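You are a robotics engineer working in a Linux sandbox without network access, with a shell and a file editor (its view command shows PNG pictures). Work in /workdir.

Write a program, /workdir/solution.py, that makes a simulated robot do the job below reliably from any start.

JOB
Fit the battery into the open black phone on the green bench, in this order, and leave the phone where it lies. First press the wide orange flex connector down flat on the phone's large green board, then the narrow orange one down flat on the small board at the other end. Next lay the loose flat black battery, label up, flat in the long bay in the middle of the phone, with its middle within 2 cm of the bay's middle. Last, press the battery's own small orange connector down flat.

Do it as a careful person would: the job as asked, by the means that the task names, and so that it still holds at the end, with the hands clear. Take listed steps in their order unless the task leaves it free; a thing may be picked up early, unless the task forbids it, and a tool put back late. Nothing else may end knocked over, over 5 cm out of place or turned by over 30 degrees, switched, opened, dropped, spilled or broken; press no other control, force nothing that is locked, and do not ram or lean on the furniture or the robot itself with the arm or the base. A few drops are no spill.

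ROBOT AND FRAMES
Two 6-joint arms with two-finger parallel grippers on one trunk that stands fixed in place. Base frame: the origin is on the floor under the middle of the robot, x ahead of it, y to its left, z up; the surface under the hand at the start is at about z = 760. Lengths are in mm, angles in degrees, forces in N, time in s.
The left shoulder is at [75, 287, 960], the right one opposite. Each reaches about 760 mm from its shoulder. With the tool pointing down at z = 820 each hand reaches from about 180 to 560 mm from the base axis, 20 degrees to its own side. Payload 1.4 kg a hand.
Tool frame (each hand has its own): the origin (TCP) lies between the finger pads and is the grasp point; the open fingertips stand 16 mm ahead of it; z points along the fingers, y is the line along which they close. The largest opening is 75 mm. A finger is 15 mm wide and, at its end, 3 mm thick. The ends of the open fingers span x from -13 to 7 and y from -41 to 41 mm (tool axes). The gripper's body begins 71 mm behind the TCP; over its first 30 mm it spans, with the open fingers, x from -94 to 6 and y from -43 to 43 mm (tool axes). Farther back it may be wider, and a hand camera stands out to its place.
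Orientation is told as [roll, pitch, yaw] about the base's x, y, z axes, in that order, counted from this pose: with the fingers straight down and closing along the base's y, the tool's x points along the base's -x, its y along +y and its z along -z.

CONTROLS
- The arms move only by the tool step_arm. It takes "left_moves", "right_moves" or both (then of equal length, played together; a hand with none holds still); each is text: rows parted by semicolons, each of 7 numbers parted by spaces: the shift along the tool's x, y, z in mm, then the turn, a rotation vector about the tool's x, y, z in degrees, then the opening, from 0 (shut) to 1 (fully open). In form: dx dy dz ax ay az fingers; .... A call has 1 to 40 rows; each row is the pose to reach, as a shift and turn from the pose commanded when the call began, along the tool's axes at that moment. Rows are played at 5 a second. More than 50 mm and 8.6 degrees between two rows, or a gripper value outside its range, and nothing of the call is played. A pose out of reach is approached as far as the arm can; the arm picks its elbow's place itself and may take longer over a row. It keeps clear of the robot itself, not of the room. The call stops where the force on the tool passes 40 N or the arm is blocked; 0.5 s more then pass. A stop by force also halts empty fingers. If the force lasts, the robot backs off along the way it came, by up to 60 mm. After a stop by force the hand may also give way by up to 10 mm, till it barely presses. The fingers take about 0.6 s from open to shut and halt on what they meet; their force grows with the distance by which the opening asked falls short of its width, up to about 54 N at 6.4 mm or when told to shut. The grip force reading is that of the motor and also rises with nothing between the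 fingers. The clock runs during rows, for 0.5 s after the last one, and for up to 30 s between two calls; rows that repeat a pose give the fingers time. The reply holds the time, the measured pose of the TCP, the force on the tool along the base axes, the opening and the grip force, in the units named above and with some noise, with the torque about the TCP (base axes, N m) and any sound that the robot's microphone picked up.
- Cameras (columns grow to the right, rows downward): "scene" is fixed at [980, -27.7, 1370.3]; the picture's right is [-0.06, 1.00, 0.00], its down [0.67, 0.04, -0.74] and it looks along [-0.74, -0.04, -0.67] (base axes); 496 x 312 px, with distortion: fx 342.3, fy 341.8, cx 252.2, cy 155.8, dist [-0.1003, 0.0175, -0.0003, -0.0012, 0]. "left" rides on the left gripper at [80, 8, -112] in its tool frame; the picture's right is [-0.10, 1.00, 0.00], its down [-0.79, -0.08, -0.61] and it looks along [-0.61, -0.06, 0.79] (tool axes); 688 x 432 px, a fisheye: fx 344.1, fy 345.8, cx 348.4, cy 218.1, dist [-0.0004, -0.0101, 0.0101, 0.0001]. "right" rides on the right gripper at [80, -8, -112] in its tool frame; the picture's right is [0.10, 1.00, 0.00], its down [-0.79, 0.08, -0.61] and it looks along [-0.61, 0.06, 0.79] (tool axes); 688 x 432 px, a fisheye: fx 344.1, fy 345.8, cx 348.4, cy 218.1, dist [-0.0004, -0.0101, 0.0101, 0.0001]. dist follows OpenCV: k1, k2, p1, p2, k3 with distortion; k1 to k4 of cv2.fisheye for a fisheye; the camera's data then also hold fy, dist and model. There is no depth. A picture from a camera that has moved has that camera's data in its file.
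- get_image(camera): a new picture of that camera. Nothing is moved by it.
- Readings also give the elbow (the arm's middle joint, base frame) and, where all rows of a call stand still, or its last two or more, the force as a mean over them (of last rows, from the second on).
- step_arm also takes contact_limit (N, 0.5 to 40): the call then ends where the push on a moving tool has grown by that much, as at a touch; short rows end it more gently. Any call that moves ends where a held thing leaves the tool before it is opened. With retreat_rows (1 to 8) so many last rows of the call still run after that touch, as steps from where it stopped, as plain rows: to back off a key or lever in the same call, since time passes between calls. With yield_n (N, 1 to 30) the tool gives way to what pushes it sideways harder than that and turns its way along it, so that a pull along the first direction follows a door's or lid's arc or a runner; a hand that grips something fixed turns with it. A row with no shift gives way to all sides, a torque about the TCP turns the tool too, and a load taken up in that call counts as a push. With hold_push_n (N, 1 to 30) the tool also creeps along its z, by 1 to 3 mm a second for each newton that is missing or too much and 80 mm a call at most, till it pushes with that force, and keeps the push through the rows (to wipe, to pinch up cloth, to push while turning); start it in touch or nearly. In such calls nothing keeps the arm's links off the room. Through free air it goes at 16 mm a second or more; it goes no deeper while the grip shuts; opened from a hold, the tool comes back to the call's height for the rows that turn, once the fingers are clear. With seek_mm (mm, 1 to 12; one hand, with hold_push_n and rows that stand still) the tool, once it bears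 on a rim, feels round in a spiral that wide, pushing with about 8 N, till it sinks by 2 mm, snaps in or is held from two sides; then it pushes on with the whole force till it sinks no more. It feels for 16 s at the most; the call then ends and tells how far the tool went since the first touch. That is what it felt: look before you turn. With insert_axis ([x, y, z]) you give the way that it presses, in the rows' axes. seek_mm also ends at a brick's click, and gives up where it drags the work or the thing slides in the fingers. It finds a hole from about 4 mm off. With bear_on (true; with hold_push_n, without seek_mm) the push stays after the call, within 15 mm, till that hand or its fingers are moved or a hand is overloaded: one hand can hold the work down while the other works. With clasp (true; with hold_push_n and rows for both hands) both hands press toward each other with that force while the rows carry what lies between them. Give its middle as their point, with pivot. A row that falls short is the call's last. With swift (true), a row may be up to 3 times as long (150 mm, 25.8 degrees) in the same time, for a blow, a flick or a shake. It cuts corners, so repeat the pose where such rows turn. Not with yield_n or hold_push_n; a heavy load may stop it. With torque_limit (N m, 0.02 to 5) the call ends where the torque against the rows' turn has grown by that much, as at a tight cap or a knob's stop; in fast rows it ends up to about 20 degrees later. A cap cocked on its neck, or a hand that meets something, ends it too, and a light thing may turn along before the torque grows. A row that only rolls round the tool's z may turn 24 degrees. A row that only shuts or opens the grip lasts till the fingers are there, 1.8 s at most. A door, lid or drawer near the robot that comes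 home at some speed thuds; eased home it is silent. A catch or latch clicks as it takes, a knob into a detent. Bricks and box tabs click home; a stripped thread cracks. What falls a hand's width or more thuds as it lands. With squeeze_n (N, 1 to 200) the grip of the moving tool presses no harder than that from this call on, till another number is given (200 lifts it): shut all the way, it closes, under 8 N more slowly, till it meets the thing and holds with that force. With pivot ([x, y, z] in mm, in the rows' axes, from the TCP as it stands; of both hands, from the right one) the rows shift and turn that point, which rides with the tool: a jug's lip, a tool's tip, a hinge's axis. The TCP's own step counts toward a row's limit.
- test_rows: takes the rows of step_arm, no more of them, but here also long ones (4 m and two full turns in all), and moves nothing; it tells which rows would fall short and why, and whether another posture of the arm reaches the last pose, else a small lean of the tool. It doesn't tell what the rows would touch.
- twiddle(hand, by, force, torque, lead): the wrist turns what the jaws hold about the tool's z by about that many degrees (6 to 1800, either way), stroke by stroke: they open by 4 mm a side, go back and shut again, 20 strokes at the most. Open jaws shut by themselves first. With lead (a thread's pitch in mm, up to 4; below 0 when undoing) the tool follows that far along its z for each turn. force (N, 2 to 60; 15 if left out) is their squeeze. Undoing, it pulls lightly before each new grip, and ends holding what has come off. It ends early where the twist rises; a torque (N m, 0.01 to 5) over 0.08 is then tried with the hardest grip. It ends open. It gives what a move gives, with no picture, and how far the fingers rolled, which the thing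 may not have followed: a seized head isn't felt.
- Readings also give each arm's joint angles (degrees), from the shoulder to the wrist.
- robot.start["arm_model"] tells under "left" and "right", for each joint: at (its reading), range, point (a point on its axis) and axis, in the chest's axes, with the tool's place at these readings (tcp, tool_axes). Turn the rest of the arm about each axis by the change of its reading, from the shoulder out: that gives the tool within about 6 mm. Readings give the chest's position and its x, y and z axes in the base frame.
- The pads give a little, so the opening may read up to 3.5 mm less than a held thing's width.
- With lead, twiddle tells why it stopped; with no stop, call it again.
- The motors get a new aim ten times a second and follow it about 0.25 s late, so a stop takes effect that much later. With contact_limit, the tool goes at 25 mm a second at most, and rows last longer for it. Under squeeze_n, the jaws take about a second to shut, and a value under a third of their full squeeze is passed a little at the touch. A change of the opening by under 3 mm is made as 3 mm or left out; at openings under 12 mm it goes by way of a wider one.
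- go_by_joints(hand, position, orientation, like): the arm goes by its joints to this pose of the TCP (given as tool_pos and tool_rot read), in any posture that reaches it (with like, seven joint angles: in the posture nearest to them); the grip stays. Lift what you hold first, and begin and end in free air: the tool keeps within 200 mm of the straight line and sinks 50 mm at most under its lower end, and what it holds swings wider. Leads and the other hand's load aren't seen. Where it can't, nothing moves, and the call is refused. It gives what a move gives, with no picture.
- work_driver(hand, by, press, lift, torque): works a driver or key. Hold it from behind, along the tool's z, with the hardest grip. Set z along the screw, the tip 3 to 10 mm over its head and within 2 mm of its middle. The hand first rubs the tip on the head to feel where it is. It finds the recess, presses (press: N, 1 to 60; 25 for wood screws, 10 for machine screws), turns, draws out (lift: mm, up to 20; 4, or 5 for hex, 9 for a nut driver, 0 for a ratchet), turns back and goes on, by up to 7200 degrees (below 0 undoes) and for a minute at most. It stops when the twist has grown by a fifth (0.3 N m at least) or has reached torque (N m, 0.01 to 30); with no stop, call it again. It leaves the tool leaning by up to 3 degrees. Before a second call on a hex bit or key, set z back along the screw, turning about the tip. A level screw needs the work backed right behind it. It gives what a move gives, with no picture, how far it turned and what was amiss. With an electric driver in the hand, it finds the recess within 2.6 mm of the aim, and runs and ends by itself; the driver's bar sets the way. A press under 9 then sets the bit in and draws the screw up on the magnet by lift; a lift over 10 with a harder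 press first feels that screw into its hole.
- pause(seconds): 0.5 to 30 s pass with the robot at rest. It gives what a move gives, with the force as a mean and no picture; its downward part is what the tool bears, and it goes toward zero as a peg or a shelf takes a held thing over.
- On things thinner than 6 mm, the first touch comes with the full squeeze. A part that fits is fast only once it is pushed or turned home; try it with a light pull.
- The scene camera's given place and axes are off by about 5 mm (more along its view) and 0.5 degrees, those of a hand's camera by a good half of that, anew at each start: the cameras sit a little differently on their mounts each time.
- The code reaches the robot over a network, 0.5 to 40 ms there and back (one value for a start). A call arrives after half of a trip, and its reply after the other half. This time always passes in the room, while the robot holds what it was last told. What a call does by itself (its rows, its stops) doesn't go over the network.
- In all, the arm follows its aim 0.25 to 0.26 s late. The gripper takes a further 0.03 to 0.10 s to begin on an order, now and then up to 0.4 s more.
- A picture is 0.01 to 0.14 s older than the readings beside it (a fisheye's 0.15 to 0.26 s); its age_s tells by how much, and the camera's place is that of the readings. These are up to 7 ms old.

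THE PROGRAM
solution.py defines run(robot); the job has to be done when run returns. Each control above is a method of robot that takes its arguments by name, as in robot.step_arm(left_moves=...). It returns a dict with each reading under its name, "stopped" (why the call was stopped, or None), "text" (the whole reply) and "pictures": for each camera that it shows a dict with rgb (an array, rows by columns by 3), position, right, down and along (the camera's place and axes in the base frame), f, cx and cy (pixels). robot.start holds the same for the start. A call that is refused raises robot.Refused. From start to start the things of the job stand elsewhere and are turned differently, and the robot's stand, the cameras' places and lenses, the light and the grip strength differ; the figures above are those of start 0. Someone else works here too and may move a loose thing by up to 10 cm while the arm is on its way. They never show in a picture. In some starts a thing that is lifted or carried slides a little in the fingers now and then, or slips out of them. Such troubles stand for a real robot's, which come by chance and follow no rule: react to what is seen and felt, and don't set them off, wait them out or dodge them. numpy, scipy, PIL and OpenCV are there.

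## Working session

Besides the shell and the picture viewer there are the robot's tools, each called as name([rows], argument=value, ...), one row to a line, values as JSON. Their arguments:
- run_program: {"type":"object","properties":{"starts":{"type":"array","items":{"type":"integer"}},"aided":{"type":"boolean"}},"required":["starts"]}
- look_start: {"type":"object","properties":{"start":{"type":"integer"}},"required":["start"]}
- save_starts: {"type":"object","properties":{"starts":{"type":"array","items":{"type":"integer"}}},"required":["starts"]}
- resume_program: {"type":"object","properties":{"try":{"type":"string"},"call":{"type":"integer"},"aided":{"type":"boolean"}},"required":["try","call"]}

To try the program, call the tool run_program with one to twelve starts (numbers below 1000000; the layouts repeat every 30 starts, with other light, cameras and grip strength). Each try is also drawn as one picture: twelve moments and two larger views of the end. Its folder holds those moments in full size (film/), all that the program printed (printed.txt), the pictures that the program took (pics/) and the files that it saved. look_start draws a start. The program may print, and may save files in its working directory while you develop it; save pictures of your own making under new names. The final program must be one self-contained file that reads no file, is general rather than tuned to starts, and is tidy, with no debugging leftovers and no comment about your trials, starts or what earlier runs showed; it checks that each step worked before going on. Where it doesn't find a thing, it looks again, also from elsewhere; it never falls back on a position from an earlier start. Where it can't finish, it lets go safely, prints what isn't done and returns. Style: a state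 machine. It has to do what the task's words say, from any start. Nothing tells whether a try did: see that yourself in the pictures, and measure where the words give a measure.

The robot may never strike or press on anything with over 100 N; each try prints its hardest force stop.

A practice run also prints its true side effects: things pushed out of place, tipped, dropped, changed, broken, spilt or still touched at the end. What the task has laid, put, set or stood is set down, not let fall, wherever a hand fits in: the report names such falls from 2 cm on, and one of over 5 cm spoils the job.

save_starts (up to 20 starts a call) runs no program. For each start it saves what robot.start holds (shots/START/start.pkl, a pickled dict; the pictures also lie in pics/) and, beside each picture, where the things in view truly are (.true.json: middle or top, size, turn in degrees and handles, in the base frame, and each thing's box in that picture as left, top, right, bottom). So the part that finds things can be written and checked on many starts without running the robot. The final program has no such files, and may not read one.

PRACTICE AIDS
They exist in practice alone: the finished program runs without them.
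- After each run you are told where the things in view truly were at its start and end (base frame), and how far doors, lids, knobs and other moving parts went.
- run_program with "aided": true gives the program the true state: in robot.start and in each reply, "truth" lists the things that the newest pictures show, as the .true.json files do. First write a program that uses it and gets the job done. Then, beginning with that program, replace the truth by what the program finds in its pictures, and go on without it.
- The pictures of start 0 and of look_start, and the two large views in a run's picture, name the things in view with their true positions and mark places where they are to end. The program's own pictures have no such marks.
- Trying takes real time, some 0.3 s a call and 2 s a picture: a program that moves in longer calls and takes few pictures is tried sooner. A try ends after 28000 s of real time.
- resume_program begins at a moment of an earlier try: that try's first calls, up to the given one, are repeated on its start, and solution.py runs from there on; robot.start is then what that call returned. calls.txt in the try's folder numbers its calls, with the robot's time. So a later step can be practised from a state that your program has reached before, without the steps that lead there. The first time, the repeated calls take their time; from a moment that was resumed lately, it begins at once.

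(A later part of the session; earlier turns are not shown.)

```bash
cd /workdir; ls; ls dev src runs 2>/dev/null | head -120; wc -l src/*.py; cat dev/build.sh dev/ts.sh
```

```text
dev
pics
runs
shots
solution.py
src
start0
dev:
_off.py
a.png
b.png
ba.py
base.py
build.sh
cam.py
ed.py
fixg.py
fr.py
fr2.py
fr3.py
fr4.py
gauge.py
k1.py
k2.py
kin.py
lib.py
list.py
list2.py
log.py
mis.sh
mk.py
ortho.py
plot.py
r1.py
s1.py
scenes0.png
scenes1.png
scenes2.png
sfm.pkl
sfm.py
sfm2.pkl
steps.pkl
t1.py
t2.py
t3.py
tl.py
tr.sh
ts.sh
v1.py
v2.py
v3.py
v4.py
v5.py
v6.py
v7.py
v8.py
v9.py
x1.py
x2.py
x3.py
x4.py
x5.py
y1.py
y2.py
y3.py
y4.py
y5.py
y6.py
y7.py
y8.py
y9.py

runs:
003_start1
004_start5
005_start7
006_start14
006_start19
006_start8
007_start6
008_start6
009_start6
010_start7
011_start7
012_start7
013_start7
014_start7
015_start7
016_start14
016_start5
017_start14
017_start17
018_start17
019_start14
019_start17
019_start21
019_start3
020_start14
020_start20
020_start21
020_start28
020_start29
020_start9
021_start10
021_start11
021_start2
021_start4

src:
00_head.py
10_geom.py
20_model.py
30_vision.py
40_arm.py
50_eye.py
60_job.py
    9 src/00_head.py
   98 src/10_geom.py
  170 src/20_model.py
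   97 src/30_vision.py
  166 src/40_arm.py
   64 src/50_eye.py
  356 src/60_job.py
  960 total
#!/bin/bash
cd /workdir; : > solution.py
for f in src/[0-9]*.py "$@"; do cat $f >> solution.py; printf '\n\n' >> solution.py; done
python3 - <<'P'
import re
s=open('/workdir/solution.py').read()
s=re.sub(r'\n{4,}','\n\n\n',s).rstrip()+'\n'
open('/workdir/solution.py','w').write(s)
compile(s,'s','exec')
P
#!/bin/bash
# compact trace from a pattern on
cd /workdir; for d in runs/$1*; do echo "## $d"; sed -n "/${2:-== lay_battery}/,\$p" $d/trace.txt | grep -E "${3:-==|bay:|STOP|find|OFFS|angle|^end}" | sed -E 's/lean \[[^]]*\] //; s/ sh [0-9.]+ n [0-9]+//; s/ +/ /g; s/open [0-9.]+$//; s/P tip \[[^]]* ([-0-9.]+) ?\]/z\1/' | cut -c1-110 | awk '/bay:/{sub(/bay: /,"");printf "%s;",$0;p=1;next}{if(p)print "";p=0;print}'; done
```

```bash
cd /workdir; cat src/60_job.py
```

```text
# ---------------------------------------------------------------- the job

BENCH_HEIGHT = 760.0
SAFE_HEIGHT = 985.0
RIM = 9.5  # the height of the phone's rim
FLAT = 6.5  # degrees: a connector that stands up less is down
STEPS = ["press the wide flex connector", "press the narrow flex connector", "lay the battery in the bay",
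         "press the battery connector"]


class Job:
    """The state machine: each state is a method that returns the next one."""
    VISITS = 7

    def __init__(self, robot):
        self.robot = robot
        self.arm = Arm(robot, "right")
        self.eye = Eye(self.arm)
        self.where = {PHONE: None, BATTERY: None}
        self.bench = None  # the phone's pose at first sight: the hot air station stands on its -y side
        self.held = None   # the battery's pose in the tool frame while it is held
        self.taken_at = None  # the tool's pose when it took the battery up
        self.lost = None
        self.picture = None
        self.board_seated = False
        self.done = 0
        self.visits = Counter()

    def run(self):
        state, visits = self.make_room, self.visits
        while state:
            visits[state] += 1
            if visits[state] > self.VISITS and state != self.recover:
                print(f"Giving up at {state.__name__}.")
                break
            try:
                state = state()
            except (Trouble, self.robot.Refused) as trouble:
                print(f"Trouble at {state.__name__}: {trouble}.")
                state = None if state == self.recover else self.recover
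        try:
            self.withdraw()
        except (Trouble, self.robot.Refused) as trouble:
            print(f"Trouble while withdrawing: {trouble}.")
        print("Not done: " + "; ".join(STEPS[self.done:]) + "." if STEPS[self.done:] else "The battery is fitted.")

    # ------------------------------------------------------------ states

    def make_room(self):
        Arm(self.robot, "left").travel(pose([250, 300, 1000], FINGERS_DOWN))
        self.rise(SAFE_HEIGHT - self.arm.tool[2, 3], grip=1.0)
        self.arm.synchronise()
        return self.find_phone

    def find_phone(self):
        self.rise(SAFE_HEIGHT - self.arm.tool[2, 3], grip=1.0)
        scene = Picture(self.robot.get_image(camera="scene")["pictures"]["scene"])
        level = inv(scene.camera) @ pose([450, -50, BENCH_HEIGHT])
        spots = [(scene.camera @ guess)[:2, 3] for _, guess in search(scene, PHONE, level, 300, 3.0, 1)]
        for x, y in spots + [(420, -80), (420, -280), (400, 100), (260, -150)]:
            level = pose([x, y, BENCH_HEIGHT], euler(yaw=self.arm.bearing(x, y)))
            self.arm.travel(self.reachable(level, -90, 0, SAFE_HEIGHT - BENCH_HEIGHT - 16, 5))
            self.where[PHONE] = self.eye.find(self.eye.look(), PHONE, level, 170)
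            if self.where[PHONE] is not None:
                self.lost = None
                return self.calibrate if self.bench is None else self.next_step()
        raise Trouble("the phone does not show")

    def calibrate(self):
        phone = pose([*self.where[PHONE][:2, 3], BENCH_HEIGHT], euler(yaw=heading(self.where[PHONE])))
        for x, y in ((-100, -140), (-130, -110), (-60, -60)):
            self.arm.travel(self.reachable(phone, x, y, 75, 5))
            if self.eye.calibrate():
                self.where[PHONE] = phone
                self.visit(PHONE, self.reachable(phone, -30, 0, 80, 10))
                self.bench = self.where[PHONE]
                return self.next_step()
        raise Trouble("the fingers do not show")

    def next_step(self):
        if self.bench is None or self.where[PHONE] is None or self.lost is PHONE:
            return self.find_phone
        return [self.press_wide, self.press_narrow, self.find_battery, self.check_battery, None][self.done]

    def press_wide(self):
        """The large board lies loose on its seat and would lift the connector again, so it is pressed home too."""
        if not self.board_seated:
            self.board_seated = self.press_on(PHONE, (54, 0, 9.4), 20, 26)
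        self.press_flex(WIDE, 20)
        self.board_seated = self.done > 0
        return self.next_step()

    def press_narrow(self):
        self.press_flex(NARROW, 15)
        return self.next_step()

    def find_battery(self):
        self.rise(self.bench[2, 3] + 70 - apply(self.arm.tool, TIP)[2], grip=1.0)
        views = [(90, 10, 95, 25), (-30, 0, 110, 10), (150, 25, 120, 25), (-40, -70, 130, 5), (30, 70, 150, 10)]
        for x, y, z, lean in views:
            self.arm.travel(self.reachable(self.bench, x, y, z, lean))
            self.picture = self.eye.look()
            for model in (BATTERY, BATTERY_FACE):
                self.where[BATTERY] = self.eye.find(self.picture, model, self.bench @ pose([x + 60, y, 0]), 150)
                if self.where[BATTERY] is not None:
                    return self.check_battery if self.on_phone() else self.grasp_battery
        raise Trouble("the battery does not show")

    def grasp_battery(self):
        if (inv(self.bench) @ self.where[BATTERY])[1, 3] < -27 and (inv(self.bench) @ self.where[BATTERY])[0, 3] > 40:
            return self.drag_battery
        lean = self.lean_for(self.where[BATTERY], -4, 0, 20)
        self.visit(BATTERY, self.where[BATTERY] @ hand_at(-4, 0, 45, lean), grip=1.0)
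        self.arm.travel(self.where[BATTERY] @ hand_at(-4, 0, 18, lean))
        self.approach(BATTERY, hand_at(-4, 0, 12, lean), (1.8, 3, 1.2))
        self.approach(BATTERY, hand_at(-4, 0, 1, lean), (1.8, 0.9, 1.2))
        self.arm.set_grip(0.0, 8, squeeze_n=30)
        self.see(BATTERY)
        if not self.gripping():
            raise Trouble("the fingers missed the battery")
        self.held, self.taken_at = inv(self.arm.tool) @ self.where[BATTERY], self.arm.tool
        self.rise(25, pace=10)
        return self.lay_battery

    def drag_battery(self):
        """Draws the battery away from the hot air station, where the open hand has no room."""
        place = (inv(self.bench) @ self.where[BATTERY])[:3, 3]
        target = apply(self.bench, [place[0], -12, place[2]])
        self.slide((0, 10), lambda: target - self.where[BATTERY][:3, 3], roll=-15)
        return self.grasp_battery

    def lay_battery(self):
        def goal(height):
            """The tool's pose with the battery over the bay and the fingertips at this height."""
            seated = IN_BAY @ inv(self.held)
            return self.where[PHONE] @ pose([0, 0, height - apply(seated, TIP)[2]]) @ seated

        self.see_held()
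        self.arm.travel(goal(27), pace=15)
        self.see_both()
        for height, tolerance, looks in ((RIM + 7, (1.5, 2, 0.8), 3), (RIM + 3, (0.7, 1.1, 0.8), 9)):
            for _ in range(looks):
                self.arm.settle(goal(height), tolerance, 2)
                self.see_both(True)
                if within(gap(self.arm.tool, goal(height)), tolerance):
                    break
        self.let_go(clear=apply(inv(self.where[PHONE]) @ self.arm.tool, TIP)[2] > RIM + 1)
        return self.check_battery

    def put_back(self):
        """Sets the battery down where it was taken up."""
        self.arm.travel(pose([0, 0, 25]) @ self.taken_at, pose([0, 0, 2]) @ self.taken_at, pace=10)
        self.let_go()
        return self.next_step()

    def check_battery(self):
        self.done = 2
        self.arm.travel(self.reachable(self.where[PHONE], 10, 0, 60, 10), grip=1.0)
        self.see(BATTERY)
        self.see_phone_around_battery()
        shifts = apply(inv(self.where[PHONE]) @ self.where[BATTERY], BATTERY_FOOT) - apply(IN_BAY, BATTERY_FOOT)
        along, across, up = shifts.mean(0)[0], np.abs(shifts[:, 1]).max(), shifts[:, 2].max()
        slack = 1.0 if self.visits[self.nudge_battery] < 2 else 2.0
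        if -2.3 * slack < along < 3.0 * slack and across < 4.8 and up < 1.5 * slack:
            self.done = 3
            return self.fold_tab
        return self.nudge_battery if abs(along) < 40 and across < 25 else self.grasp_battery

    def nudge_battery(self):
        """Slides the battery, where it has caught on the bay's edge, by the end that is farther out."""
        def missing(x):
            return apply(self.where[PHONE] @ IN_BAY, [x, 0, 5]) - apply(self.where[BATTERY], [x, 0, 5])

        x = max((-32, 25), key=lambda x: norm(missing(x)[:2]) - 0.05 * x)
        self.slide((x, 0), lambda: missing(x))
        return self.check_battery

    def fold_tab(self):
        """The connector stands up steeply. The end of the fingers follows its arc, or they would drag the phone."""
        lean = self.lean_for(self.where[BATTERY], *TAB.point(10, 0)[:2], 20)
        overlap = euler(pitch=-lean) @ [5.0, 0, 0]
        arc = [TAB.point(TAB.head[1], angle) - overlap for angle in np.linspace(70, lean, 6)]
        arc = [hand_at(*point, lean) for point in arc + [TAB.point(TAB.head[1] - 5.0, 0)]]
        self.visit(BATTERY, self.where[BATTERY] @ pose([0, 0, 20]) @ arc[0], grip=0.0)
        self.approach(BATTERY, pose([0, 0, 3]) @ arc[0], (0.8, 1.5, 1.5))
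        self.arm.travel(*[self.where[BATTERY] @ place for place in arc], pace=3)
        self.visit(BATTERY, self.where[BATTERY] @ pose([0, 0, 25]) @ arc[-1])
        return self.press_tab

    def press_tab(self):
        self.press_on(BATTERY, TAB.point(9, 0), 20, 8)
        if self.is_flat(TAB):
            self.done = 4
        return self.next_step()

    def recover(self):
        if self.held is not None and not self.gripping():
            self.held = None
        self.rise(8 if self.held is not None else 40, pace=10)
        if not self.arm.in_step:
            self.arm.synchronise()
        if self.held is not None:
            return self.put_back if self.lost is PHONE else self.lay_battery
        self.done = min(self.done, 2)
        return self.next_step()

    def withdraw(self):
        if self.held is not None:
            self.put_back()
        self.rise(80)

    # ------------------------------------------------------------ moving

    def rise(self, height, grip=None, pace=25.0):
        """Goes straight up, or up and toward the shoulder where the arm is too short for that."""
        inward = euler(yaw=self.arm.bearing(*self.arm.tool[:2, 3])) @ [-1, 0, 0]
        for back in range(0, 200, 10):
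            goal = pose(back * inward + [0, 0, max(height, 0)]) @ self.arm.tool
            if self.arm.reaches(goal, 2):
                break
        self.arm.travel(goal, grip=grip, pace=pace)

    def let_go(self, clear=True):
        """Unless they are clear of the phone's rim, the fingers open only a little, or they would wedge in it."""
        if clear:
            self.arm.set_grip(1.0)
        if self.arm.opening < 72:
            self.arm.set_grip(64.8 / 75, 5)
        self.held = None
        self.rise(35, pace=10)

    def lean_for(self, frame, x, y, least, heights=(0, 45), roll=0.0):
        """The least lean with which the hand reaches this point of a thing at these heights."""
        for lean in range(least, 56, 2):
            if all(self.arm.reaches(frame @ hand_at(x, y, z, lean, roll)) for z in heights):
                return lean
        raise Trouble("the place is out of reach")

    def reachable(self, frame, x, y, z, least):
        return frame @ hand_at(x, y, z, self.lean_for(frame, x, y, least, [z]))

    def visit(self, thing, goal, grip=None):
        self.arm.travel(goal, grip=grip)
        self.see(thing)

    def approach(self, thing, place, tolerance, looks=6):
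        """Steps and looks in turn until the hand is at this place on the thing."""
        for look in range(looks):
            self.arm.settle(self.where[thing] @ place, tolerance, 2)
            self.see(thing, look > 0)
            if within(gap(self.arm.tool, self.where[thing] @ place), tolerance):
                return

    def hover_over(self, thing, point, lean, roll=0.0):
        """Brings the shut fingers close above a point of a thing, and gives the pose in which they touch it."""
        x, y, z = point
        lean = self.lean_for(self.where[thing], x, y, lean, roll=roll)
        self.visit(thing, self.where[thing] @ hand_at(x, y, z + 30, lean, roll), grip=0.0)
        self.arm.travel(self.where[thing] @ hand_at(x, y, z + 14, lean, roll))
        self.approach(thing, hand_at(x, y, z + 10, lean, roll), (0.9, 2.5, 1.5))
        return self.where[thing] @ hand_at(x, y, z - 1, lean, roll)

    def press_on(self, thing, point, lean, force):
        goal = self.hover_over(thing, point, lean)
        snapped = self.push(goal, force)
        self.visit(thing, pose([0, 0, 30]) @ goal)
        return snapped

    def press_flex(self, flex, lean):
        self.press_on(PHONE, flex.point(7.5, 0), lean, 11)
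        self.done += self.is_flat(flex)

    def push(self, goal, force):
        """Presses straight down at the goal, step by step up to this force or until something snaps home."""
        self.arm.settle(goal, (1, 1.5, 1.5), 2)
        for now in np.linspace(2, force, int(force / 3.5) + 1):
            self.arm.play_joints([self.arm.pushing(goal, [0, 0, -now])] * 3)
            snapped = "snap" in str(self.arm.reply.get("heard"))
            if snapped:
                break
        self.arm.play_joints([self.arm.pushing(goal, [0, 0, -now * share]) for share in (0.75, 0.5, 0.25, 0.1, 0)])
        return snapped

    def slide(self, spot, missing, roll=0.0):
        """Bears lightly on a spot of the battery with the shut fingers and draws it, looking after each step,
        by the shift that `missing` tells."""
        way = missing() * [1, 1, 0]
        direction, length = way / norm(way), 0.0
        goal = self.hover_over(BATTERY, (*spot, 5), 15, roll)
        self.arm.settle(goal, (1, 1.5, 1.5), 2)
        self.arm.play_joints([self.arm.pushing(goal, [0, 0, -force]) for force in (2, 3, 3)])
        start, left = self.arm.tool, norm(way)
        while left > 0.7 and length < norm(way) + 16:
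            length += np.clip(left, 2, 7)
            self.arm.play_joints([self.arm.pushing(pose(length * direction) @ goal, [0, 0, -3])] * 2)
            self.see_all()
            left = missing() @ direction
        moved = pose(gap(start, self.arm.tool)[:3] * [1, 1, 0])
        self.arm.play_joints([self.arm.pushing(moved @ goal, [0, 0, -force]) for force in (3, 1.5, 0)])
        self.rise(30)
        self.see(BATTERY)

    # ------------------------------------------------------------ looking

    def gripping(self):
        return self.arm.grip == 0 and 56 < self.arm.opening < 68

    def on_phone(self):
        x, y = (inv(self.where[PHONE]) @ self.where[BATTERY])[:2, 3]
        return abs(x) < 110 and abs(y) < 60

    def see(self, thing, sure=False):
        """Takes a picture and brings the pose of the thing up to date."""
        self.picture = self.eye.look()
        self.update(thing, sure)

    def update(self, thing, sure):
        model = BATTERY_FACE if thing is BATTERY and self.on_phone() else thing
        expected, name = self.where[thing], "phone" if thing is PHONE else "battery"
        found = self.eye.follow(self.picture, model, expected, sure)
        if found is None:
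            found = self.eye.find(self.picture, model, expected, 110)
        self.lost = thing if found is None else None
        if found is None:
            raise Trouble(f"the {name} is not where it was")
        self.where[thing] = found
        if norm(found[:3, 3] - expected[:3, 3]) > 25:
            raise Trouble(f"the {name} has moved")

    def see_held(self):
        if not self.gripping():
            raise Trouble("the battery has slipped out")
        self.where[BATTERY] = self.arm.tool @ self.held
        self.see(BATTERY, True)
        self.held = inv(self.arm.tool) @ self.where[BATTERY]

    def see_phone_around_battery(self, sure=False):
        self.picture.free &= ~self.picture.shadow(apply(inv(self.eye.camera()) @ self.where[BATTERY], BATTERY_BODY), 2)
        self.update(PHONE, sure)

    def see_both(self, sure=False):
        self.see_held()
        self.see_phone_around_battery(sure)

    def see_all(self):
        self.see(BATTERY)
        if self.on_phone():
            self.see_phone_around_battery()

    def is_flat(self, flap):
        angle = flap.angle(self.picture, inv(self.eye.camera()) @ self.where[flap.owner])
        return angle is not None and angle < FLAT


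def run(robot):
    Job(robot).run()
```

```bash
cd /workdir; cat src/00_head.py src/10_geom.py src/20_model.py
```

```text
"""Fits the battery into the open phone."""
from collections import Counter
from itertools import product

import cv2
import numpy as np
from numpy.linalg import inv, norm
from scipy.spatial.transform import Rotation

# ---------------------------------------------------------------- geometry
# A pose is a 4 x 4 matrix in mm. The frame of the phone, and that of the battery, has its origin under the
# middle of the thing, x along it (toward the large board, or toward the battery's connector) and z up.

FINGERS_DOWN = np.diag([-1.0, 1.0, -1.0])


def pose(position=(0, 0, 0), rotation=np.eye(3)):
    matrix = np.eye(4)
    matrix[:3, :3], matrix[:3, 3] = rotation, position
    return matrix


def euler(roll=0.0, pitch=0.0, yaw=0.0):
    return Rotation.from_euler("xyz", [roll, pitch, yaw], degrees=True).as_matrix()


def twist(vector):
    """The pose for a shift (mm) followed by a rotation vector (radians)."""
    return pose(vector[:3], Rotation.from_rotvec(vector[3:]).as_matrix())


def untwist(matrix):
    return np.r_[matrix[:3, 3], Rotation.from_matrix(matrix[:3, :3]).as_rotvec()]


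def apply(matrix, points):
    return np.asarray(points, float) @ matrix[:3, :3].T + matrix[:3, 3]


def heading(matrix):
    return np.degrees(np.arctan2(matrix[1, 0], matrix[0, 0]))


def slope(matrix):
    return np.degrees(np.arccos(np.clip(matrix[2, 2], -1, 1)))


def box(x0, x1, y0, y1):
    return [(x0, y0), (x1, y0), (x1, y1), (x0, y1)]


def disc(x, y, radius, start=0, stop=360, count=12):
    angles = np.radians(np.linspace(start, stop, count, endpoint=stop - start < 360))
    return list(zip(x + radius * np.cos(angles), y + radius * np.sin(angles)))


def rounded(half_x, half_y, radius):
    corners = [(1, 1, 0), (-1, 1, 90), (-1, -1, 180), (1, -1, 270)]
    return [point for sx, sy, angle in corners
            for point in disc(sx * (half_x - radius), sy * (half_y - radius), radius, angle, angle + 90, 5)]


class Picture:
    """One picture with its lens; `camera` is the camera's pose in the base frame as the robot reads it."""

    def __init__(self, data):
        self.rgb = cv2.GaussianBlur(np.float32(data["rgb"]), (0, 0), 0.6)
        self.focal = np.array([data["f"], data.get("fy", data["f"])])
        self.centre = np.array([data["cx"], data["cy"]])
        self.dist = np.r_[data.get("dist", ()), np.zeros(5)][:5]
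        self.fisheye = data.get("model") == "fisheye"
        axes = np.transpose([data["right"], data["down"], data["along"]])
        self.camera = pose(data["position"], Rotation.from_matrix(axes).as_matrix())
        self.free = np.zeros(self.rgb.shape[:2], np.uint8)
        self.free[2:-2, 2:-2] = 255

    def project(self, points):
        """Pixels of points given in the camera's frame."""
        x, y, z = np.moveaxis(points, -1, 0)
        k = self.dist
        if self.fisheye:
            radius = np.hypot(x, y) + 1e-9
            angle = np.minimum(np.arctan2(radius, z), 1.5)
            square = angle * angle
            scale = angle * (1 + square * (k[0] + square * (k[1] + square * (k[2] + square * k[3])))) / radius
            x, y = x * scale, y * scale
        else:
            x, y = x / np.maximum(z, 1.0), y / np.maximum(z, 1.0)
            square = np.minimum(x * x + y * y, 1.5)
            scale = 1 + square * (k[0] + square * (k[1] + square * k[4]))
            x, y = (x * scale + 2 * k[2] * x * y + k[3] * (square + 2 * x * x),
                    y * scale + 2 * k[3] * x * y + k[2] * (square + 2 * y * y))
        return np.stack([x, y], -1) * self.focal + self.centre

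    def sample(self, pixels, image=None):
        """Colours at a two-dimensional array of pixels."""
        image = self.rgb if image is None else image
        return cv2.remap(image, np.float32(pixels), None, cv2.INTER_LINEAR)

    def shadow(self, points, margin):
        """A mask of the pixels behind the convex body with these corners (camera frame)."""
        points = np.asarray(points, float)
        share = np.linspace(0, 1, 6)[:, None, None, None]
        dense = (points[:, None] * share + points[None] * (1 - share)).reshape(-1, 3)
        mask = np.zeros_like(self.free)
        cv2.fillConvexPoly(mask, cv2.convexHull(np.int32(np.round(self.project(dense)))), 255)
        return cv2.dilate(mask, np.ones((2 * margin + 1, 2 * margin + 1), np.uint8))
# ---------------------------------------------------------------- what the things look like
# A drawing lists its parts from the bottom up: colour, height of the outline, corners. A pair of heights
# stands for a block (foot, top). A part without a height is painted, but its outline is not relied on.

BLACK, METAL, BOARD, WHITE = (42, 42, 42), (160, 160, 155), (40, 70, 55), (190, 190, 185)
ORANGE, COPPER, AMBER, LILAC = (180, 95, 22), (195, 125, 80), (180, 130, 55), (140, 100, 160)
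BRASS, PRINT, BENCH = (150, 135, 90), (105, 105, 102), (135, 160, 110)



def on_board(*limits):
    """A rectangle on the large board, which sits a little askew."""
    return (np.array(box(*limits)) - [56, 0]) @ euler(yaw=2.2)[:2, :2] + [56, 0]


PHONE_DRAWING = [
    (AMBER, None, box(-86, 92, -50, 50)),
    (BLACK, (2.7, 9.5), rounded(82.0, 37.8, 9.3)),
    (BOARD, None, box(-79, -63, -20, 32)),
    (BOARD, None, box(32.4, 78, -34, 34)),
    (METAL, 6.9, box(-61.4, 32.4, -34.5, 34.7)),
    (BLACK, 4.9, [(-54.1, 30.1), (24.3, 30.1), (24.3, 17.1), (-10.1, 17.1), (-11.6, 20.1), (-20.2, 20.1),
                  (-21.5, 18.1), (-54.1, 18.1)]),
    (BLACK, 4.8, [(-56.0, -20.1), (-30.8, -20.1), (-24.8, -13.0), (-20.7, -13.0), (-20.7, -21.0),
                  (-10.7, -21.0), (-10.7, -13.0), (24.5, -13.0), (24.5, -30.1), (-56.0, -30.1)]),
    (LILAC, 4.8, box(-18.7, -12.6, -19.1, 18.1)),
    (ORANGE, 5.2, box(-61, -45.9, -15.9, -4.1)),
    (ORANGE, 4.7, [(-18.5, 15.0), (33, 15.0), (33, -17.1), (7.5, -17.1), (-1.5, -6.9), (-18.5, -6.9)]),
    (METAL, 5.1, box(4.8, 15.9, -6.5, 4.6)),
    (PRINT, None, box(7, 14, -4.5, 2.3)),
    (ORANGE, None, box(-66, -58, -16.1, -3.9)),
    (ORANGE, None, box(28, 39, -17.3, 15.1)),
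    (WHITE, (6.4, 8.1), box(-77.7, -71.8, -2.3, 3.9)),
    (WHITE, 7.8, disc(-72.3, -27.4, 6.1)),
    (BLACK, 7.8, disc(-72.3, -27.4, 4.9)),
    (BRASS, 6.5, disc(-76.3, 28.9, 2.0, count=6)),
    (BRASS, 6.6, disc(-66.2, 28.8, 2.0, count=6)),
    (BRASS, 6.5, disc(-76.3, -17.1, 2.0, count=6)),
    (METAL, (7.9, 8.5), on_board(44.6, 61.3, -25.6, 12.8)),
    (COPPER, None, on_board(46.5, 61.4, -18.5, 12.9)),
    (METAL, (7.7, 8.1), on_board(44.6, 51.6, 16.3, 29.7)),
    (METAL, (7.7, 8.3), on_board(64.6, 76.1, 9.3, 17.8)),
    (METAL, (7.8, 8.5), on_board(62.9, 69.9, -2.8, 6.0)),
    (METAL, (7.9, 8.4), on_board(64.6, 76.3, -26.7, -12.1)),
    (COPPER, (7.9, 8.8), on_board(53.3, 62.0, 14.6, 20.5)),
    (COPPER, (8.0, 8.6), on_board(63.6, 76.6, -10.3, -4.9)),
]

BATTERY_DRAWING = [
    (BENCH, None, box(-50, 50, -39, 39)),
    (BLACK, (0.0, 5.0), box(-42.5, 42.5, -31.5, 31.5)),
    (WHITE, 5.0, box(-37.9, -13.6, 13.8, 26.7)),
    (PRINT, None, box(-35.5, -16, 15.1, 25.4)),
    (PRINT, 5.0, box(9.8, 36.2, -2.5, 5.1)),
    (PRINT, 5.0, box(-15.4, 8.1, -0.7, 5.2)),
    (PRINT, 5.0, box(2.5, 36.3, -24.3, -19.2)),
    (AMBER, 5.0, box(39.1, 45, -28.1, 28.2)),
    (BENCH, None, box(42.5, 50, -39, 39)),
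]


class Model:
    """A drawing, as a top view for the coarse search and as points on its outlines for the fine fit."""
    STEP = 0.25

    def __init__(self, drawing, height, wells=()):
        self.height, self.wells = height, wells
        self.low, high = np.min(drawing[0][2], 0), np.max(drawing[0][2], 0)
        self.radius = np.max(np.abs([self.low, high]), 0)
        owner = np.zeros(np.int32((high - self.low) / self.STEP)[::-1] + 1, np.uint8)
        for index, (_, _, corners) in enumerate(drawing):
            cv2.fillPoly(owner, [np.int32(np.round((corners - self.low) / self.STEP))], index)
        colours = np.float32([part[0] for part in drawing])
        self.top_view = colours[owner]

        def owner_at(point):
            column, row = np.int32(np.round((point - self.low) / self.STEP))
            return owner[min(max(row, 0), len(owner) - 1), min(max(column, 0), owner.shape[1] - 1)]

        rows = []
        for index, (_, heights, corners) in enumerate(drawing):
            if heights is None:
                continue
            corners = np.array(corners, float)
            side = np.sign(cv2.contourArea(np.float32(corners), True))
            for first, second in zip(corners, np.roll(corners, -1, 0)):
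                length = norm(second - first)
                outward = side * np.array([second[1] - first[1], first[0] - second[0]]) / length
                count = max(1, int(length / 2.2))
                for share in (np.arange(count) + 0.5) / count:
                    point = first + share * (second - first)
                    beyond = owner_at(point + 0.6 * outward)
                    contrast = colours[beyond] - colours[index]
                    if owner_at(point - 0.5 * outward) == index and beyond < index and norm(contrast) > 50:
                        rows.append(np.r_[point, outward, np.broadcast_to(heights, 2), contrast / norm(contrast),
                                          index, *first, *second])
        self.points, self.outward, self.heights, self.contrast, self.part = np.split(np.array(rows), [2, 4, 6, 9], 1)

    def outline(self, seen):
        """The points of the outlines, and their directions, for a thing at the pose `seen` in the camera."""
        eye = inv(seen)[:3, 3]
        facing = np.sum((eye[:2] - self.points) * self.outward, 1) > 0
        points = np.c_[self.points, np.where(facing, self.heights[:, 0], self.heights[:, 1])]
        outward = np.c_[self.outward, np.zeros(len(points))]
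        shown = np.ones(len(points), bool)
        for low, high, brim in self.wells:
            crossing = points + (eye - points) * (brim - points[:, 2:]) / (eye[2] - points[:, 2:])
            sunk = np.all((self.points > low) & (self.points < high), 1) & (points[:, 2] < brim)
            shown &= ~sunk | np.all((crossing[:, :2] > low) & (crossing[:, :2] < high), 1)
        self.shown = shown
        return points[shown], np.cross([0, 0, 1], outward[shown]), outward[shown], self.contrast[shown]


class Fingers:
    """The outline of the two fingertips as the hand's camera sees it, in the tool frame."""
    EDGE = np.array([(-30.3, 0.65, -9.0), (-6.5, -0.4, 16.0), (6.5, -0.4, 16.0), (6.5, 1.9, 16.0),
                     (7.7, 6.2, -12.0), (8.2, 11.6, -26.0)])

    def __init__(self, opening):
        rows = []
        for side in (-1, 1):
            corners = (self.EDGE + [0, opening / 2 + 0.85, 0]) * [1, side, 1]
            for first, second, outward, count in zip(corners, corners[1:], [(0, -side, 0), (0, -side, 0), (0, 0, 1),
                                                                            (0, side, 0), (0, side, 0)], (14, 8, 3, 12, 8)):
                for share in (np.arange(count) + 0.5) / count:
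                    rows.append(np.r_[first + share * (second - first), (second - first) / norm(second - first), outward])
        self.rows = np.array(rows)

    def outline(self, seen):
        return (*np.split(self.rows, 3, 1), np.tile(np.array(BENCH) / norm(BENCH), (len(self.rows), 1)))


PHONE = Model(PHONE_DRAWING, 6.0, wells=[((-79.3, -35.5), (79.3, 35.5), 9.5), ((-58.5, -33.5), (30.5, 33.5), 7.0)])
BATTERY = Model(BATTERY_DRAWING, 5.0)
BATTERY_FACE = Model([(BLACK, None, BATTERY_DRAWING[1][2])] + BATTERY_DRAWING[2:], 5.0)

BATTERY_BODY = [(x, y, z) for x in (-43, 44) for y in (-32, 32) for z in (0, 5)]
BATTERY_FOOT = [(x, y, 0) for x, y in BATTERY_DRAWING[1][2]]
IN_BAY = pose([-13.5, 0, 5])


class Flap:
    """A hinged connector on its owner: its hinge's frame, where its pale head lies along it, its half width."""

    def __init__(self, name, owner, hinge, head, half_width):
        self.name, self.owner, self.hinge, self.head, self.half_width = name, owner, hinge, head, half_width

    def point(self, along, angle, across=0.0):
        """Points on its upper face, in its owner's frame, when it stands up by this angle."""
        along, across = np.broadcast_arrays(along, across)
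        face = self.hinge @ pose(rotation=euler(pitch=-angle))
        return apply(face, np.stack([along, across, np.full(along.shape, 1.2)], -1))

    def angle(self, picture, seen):
        """The angle by which it stands up, or None where its head does not show."""
        across = np.linspace(-1, 1, 9)[None] * (self.half_width - 1.5)
        along = np.add.outer(self.head, [-1.0, 1.0]).reshape(4, 1)
        angles, scores = np.arange(-14.0, 32.0), []
        for angle in angles:
            pixels = picture.project(apply(seen, self.point(along, angle, across)))
            foil, head_start, head_end, beyond = np.sqrt(picture.sample(pixels).mean(1))
            hidden = picture.sample(pixels, picture.free).min() < 250
            paler = (head_start[2] - head_start[0] - foil[2] + foil[0]) * (foil[0] > 1.15 * foil[2])
            scores.append(0.0 if hidden else paler + 0.3 * min(norm(head_end - beyond), 2 * max(paler, 0.0)))
        return angles[np.argmax(scores)] if max(scores) > 0.7 else None


WIDE = Flap("wide flex connector", PHONE, pose([30.7, -1.2, 7.0]), (6.7, 11.2), 13.8)
NARROW = Flap("narrow flex connector", PHONE, pose([-59.7, -10.0, 7.0], euler(yaw=180)), (5.4, 10.1), 5.9)
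TAB = Flap("battery connector", BATTERY, pose([43.0, -22.6, 2.3]), (8.9, 13.3), 4.0)
```

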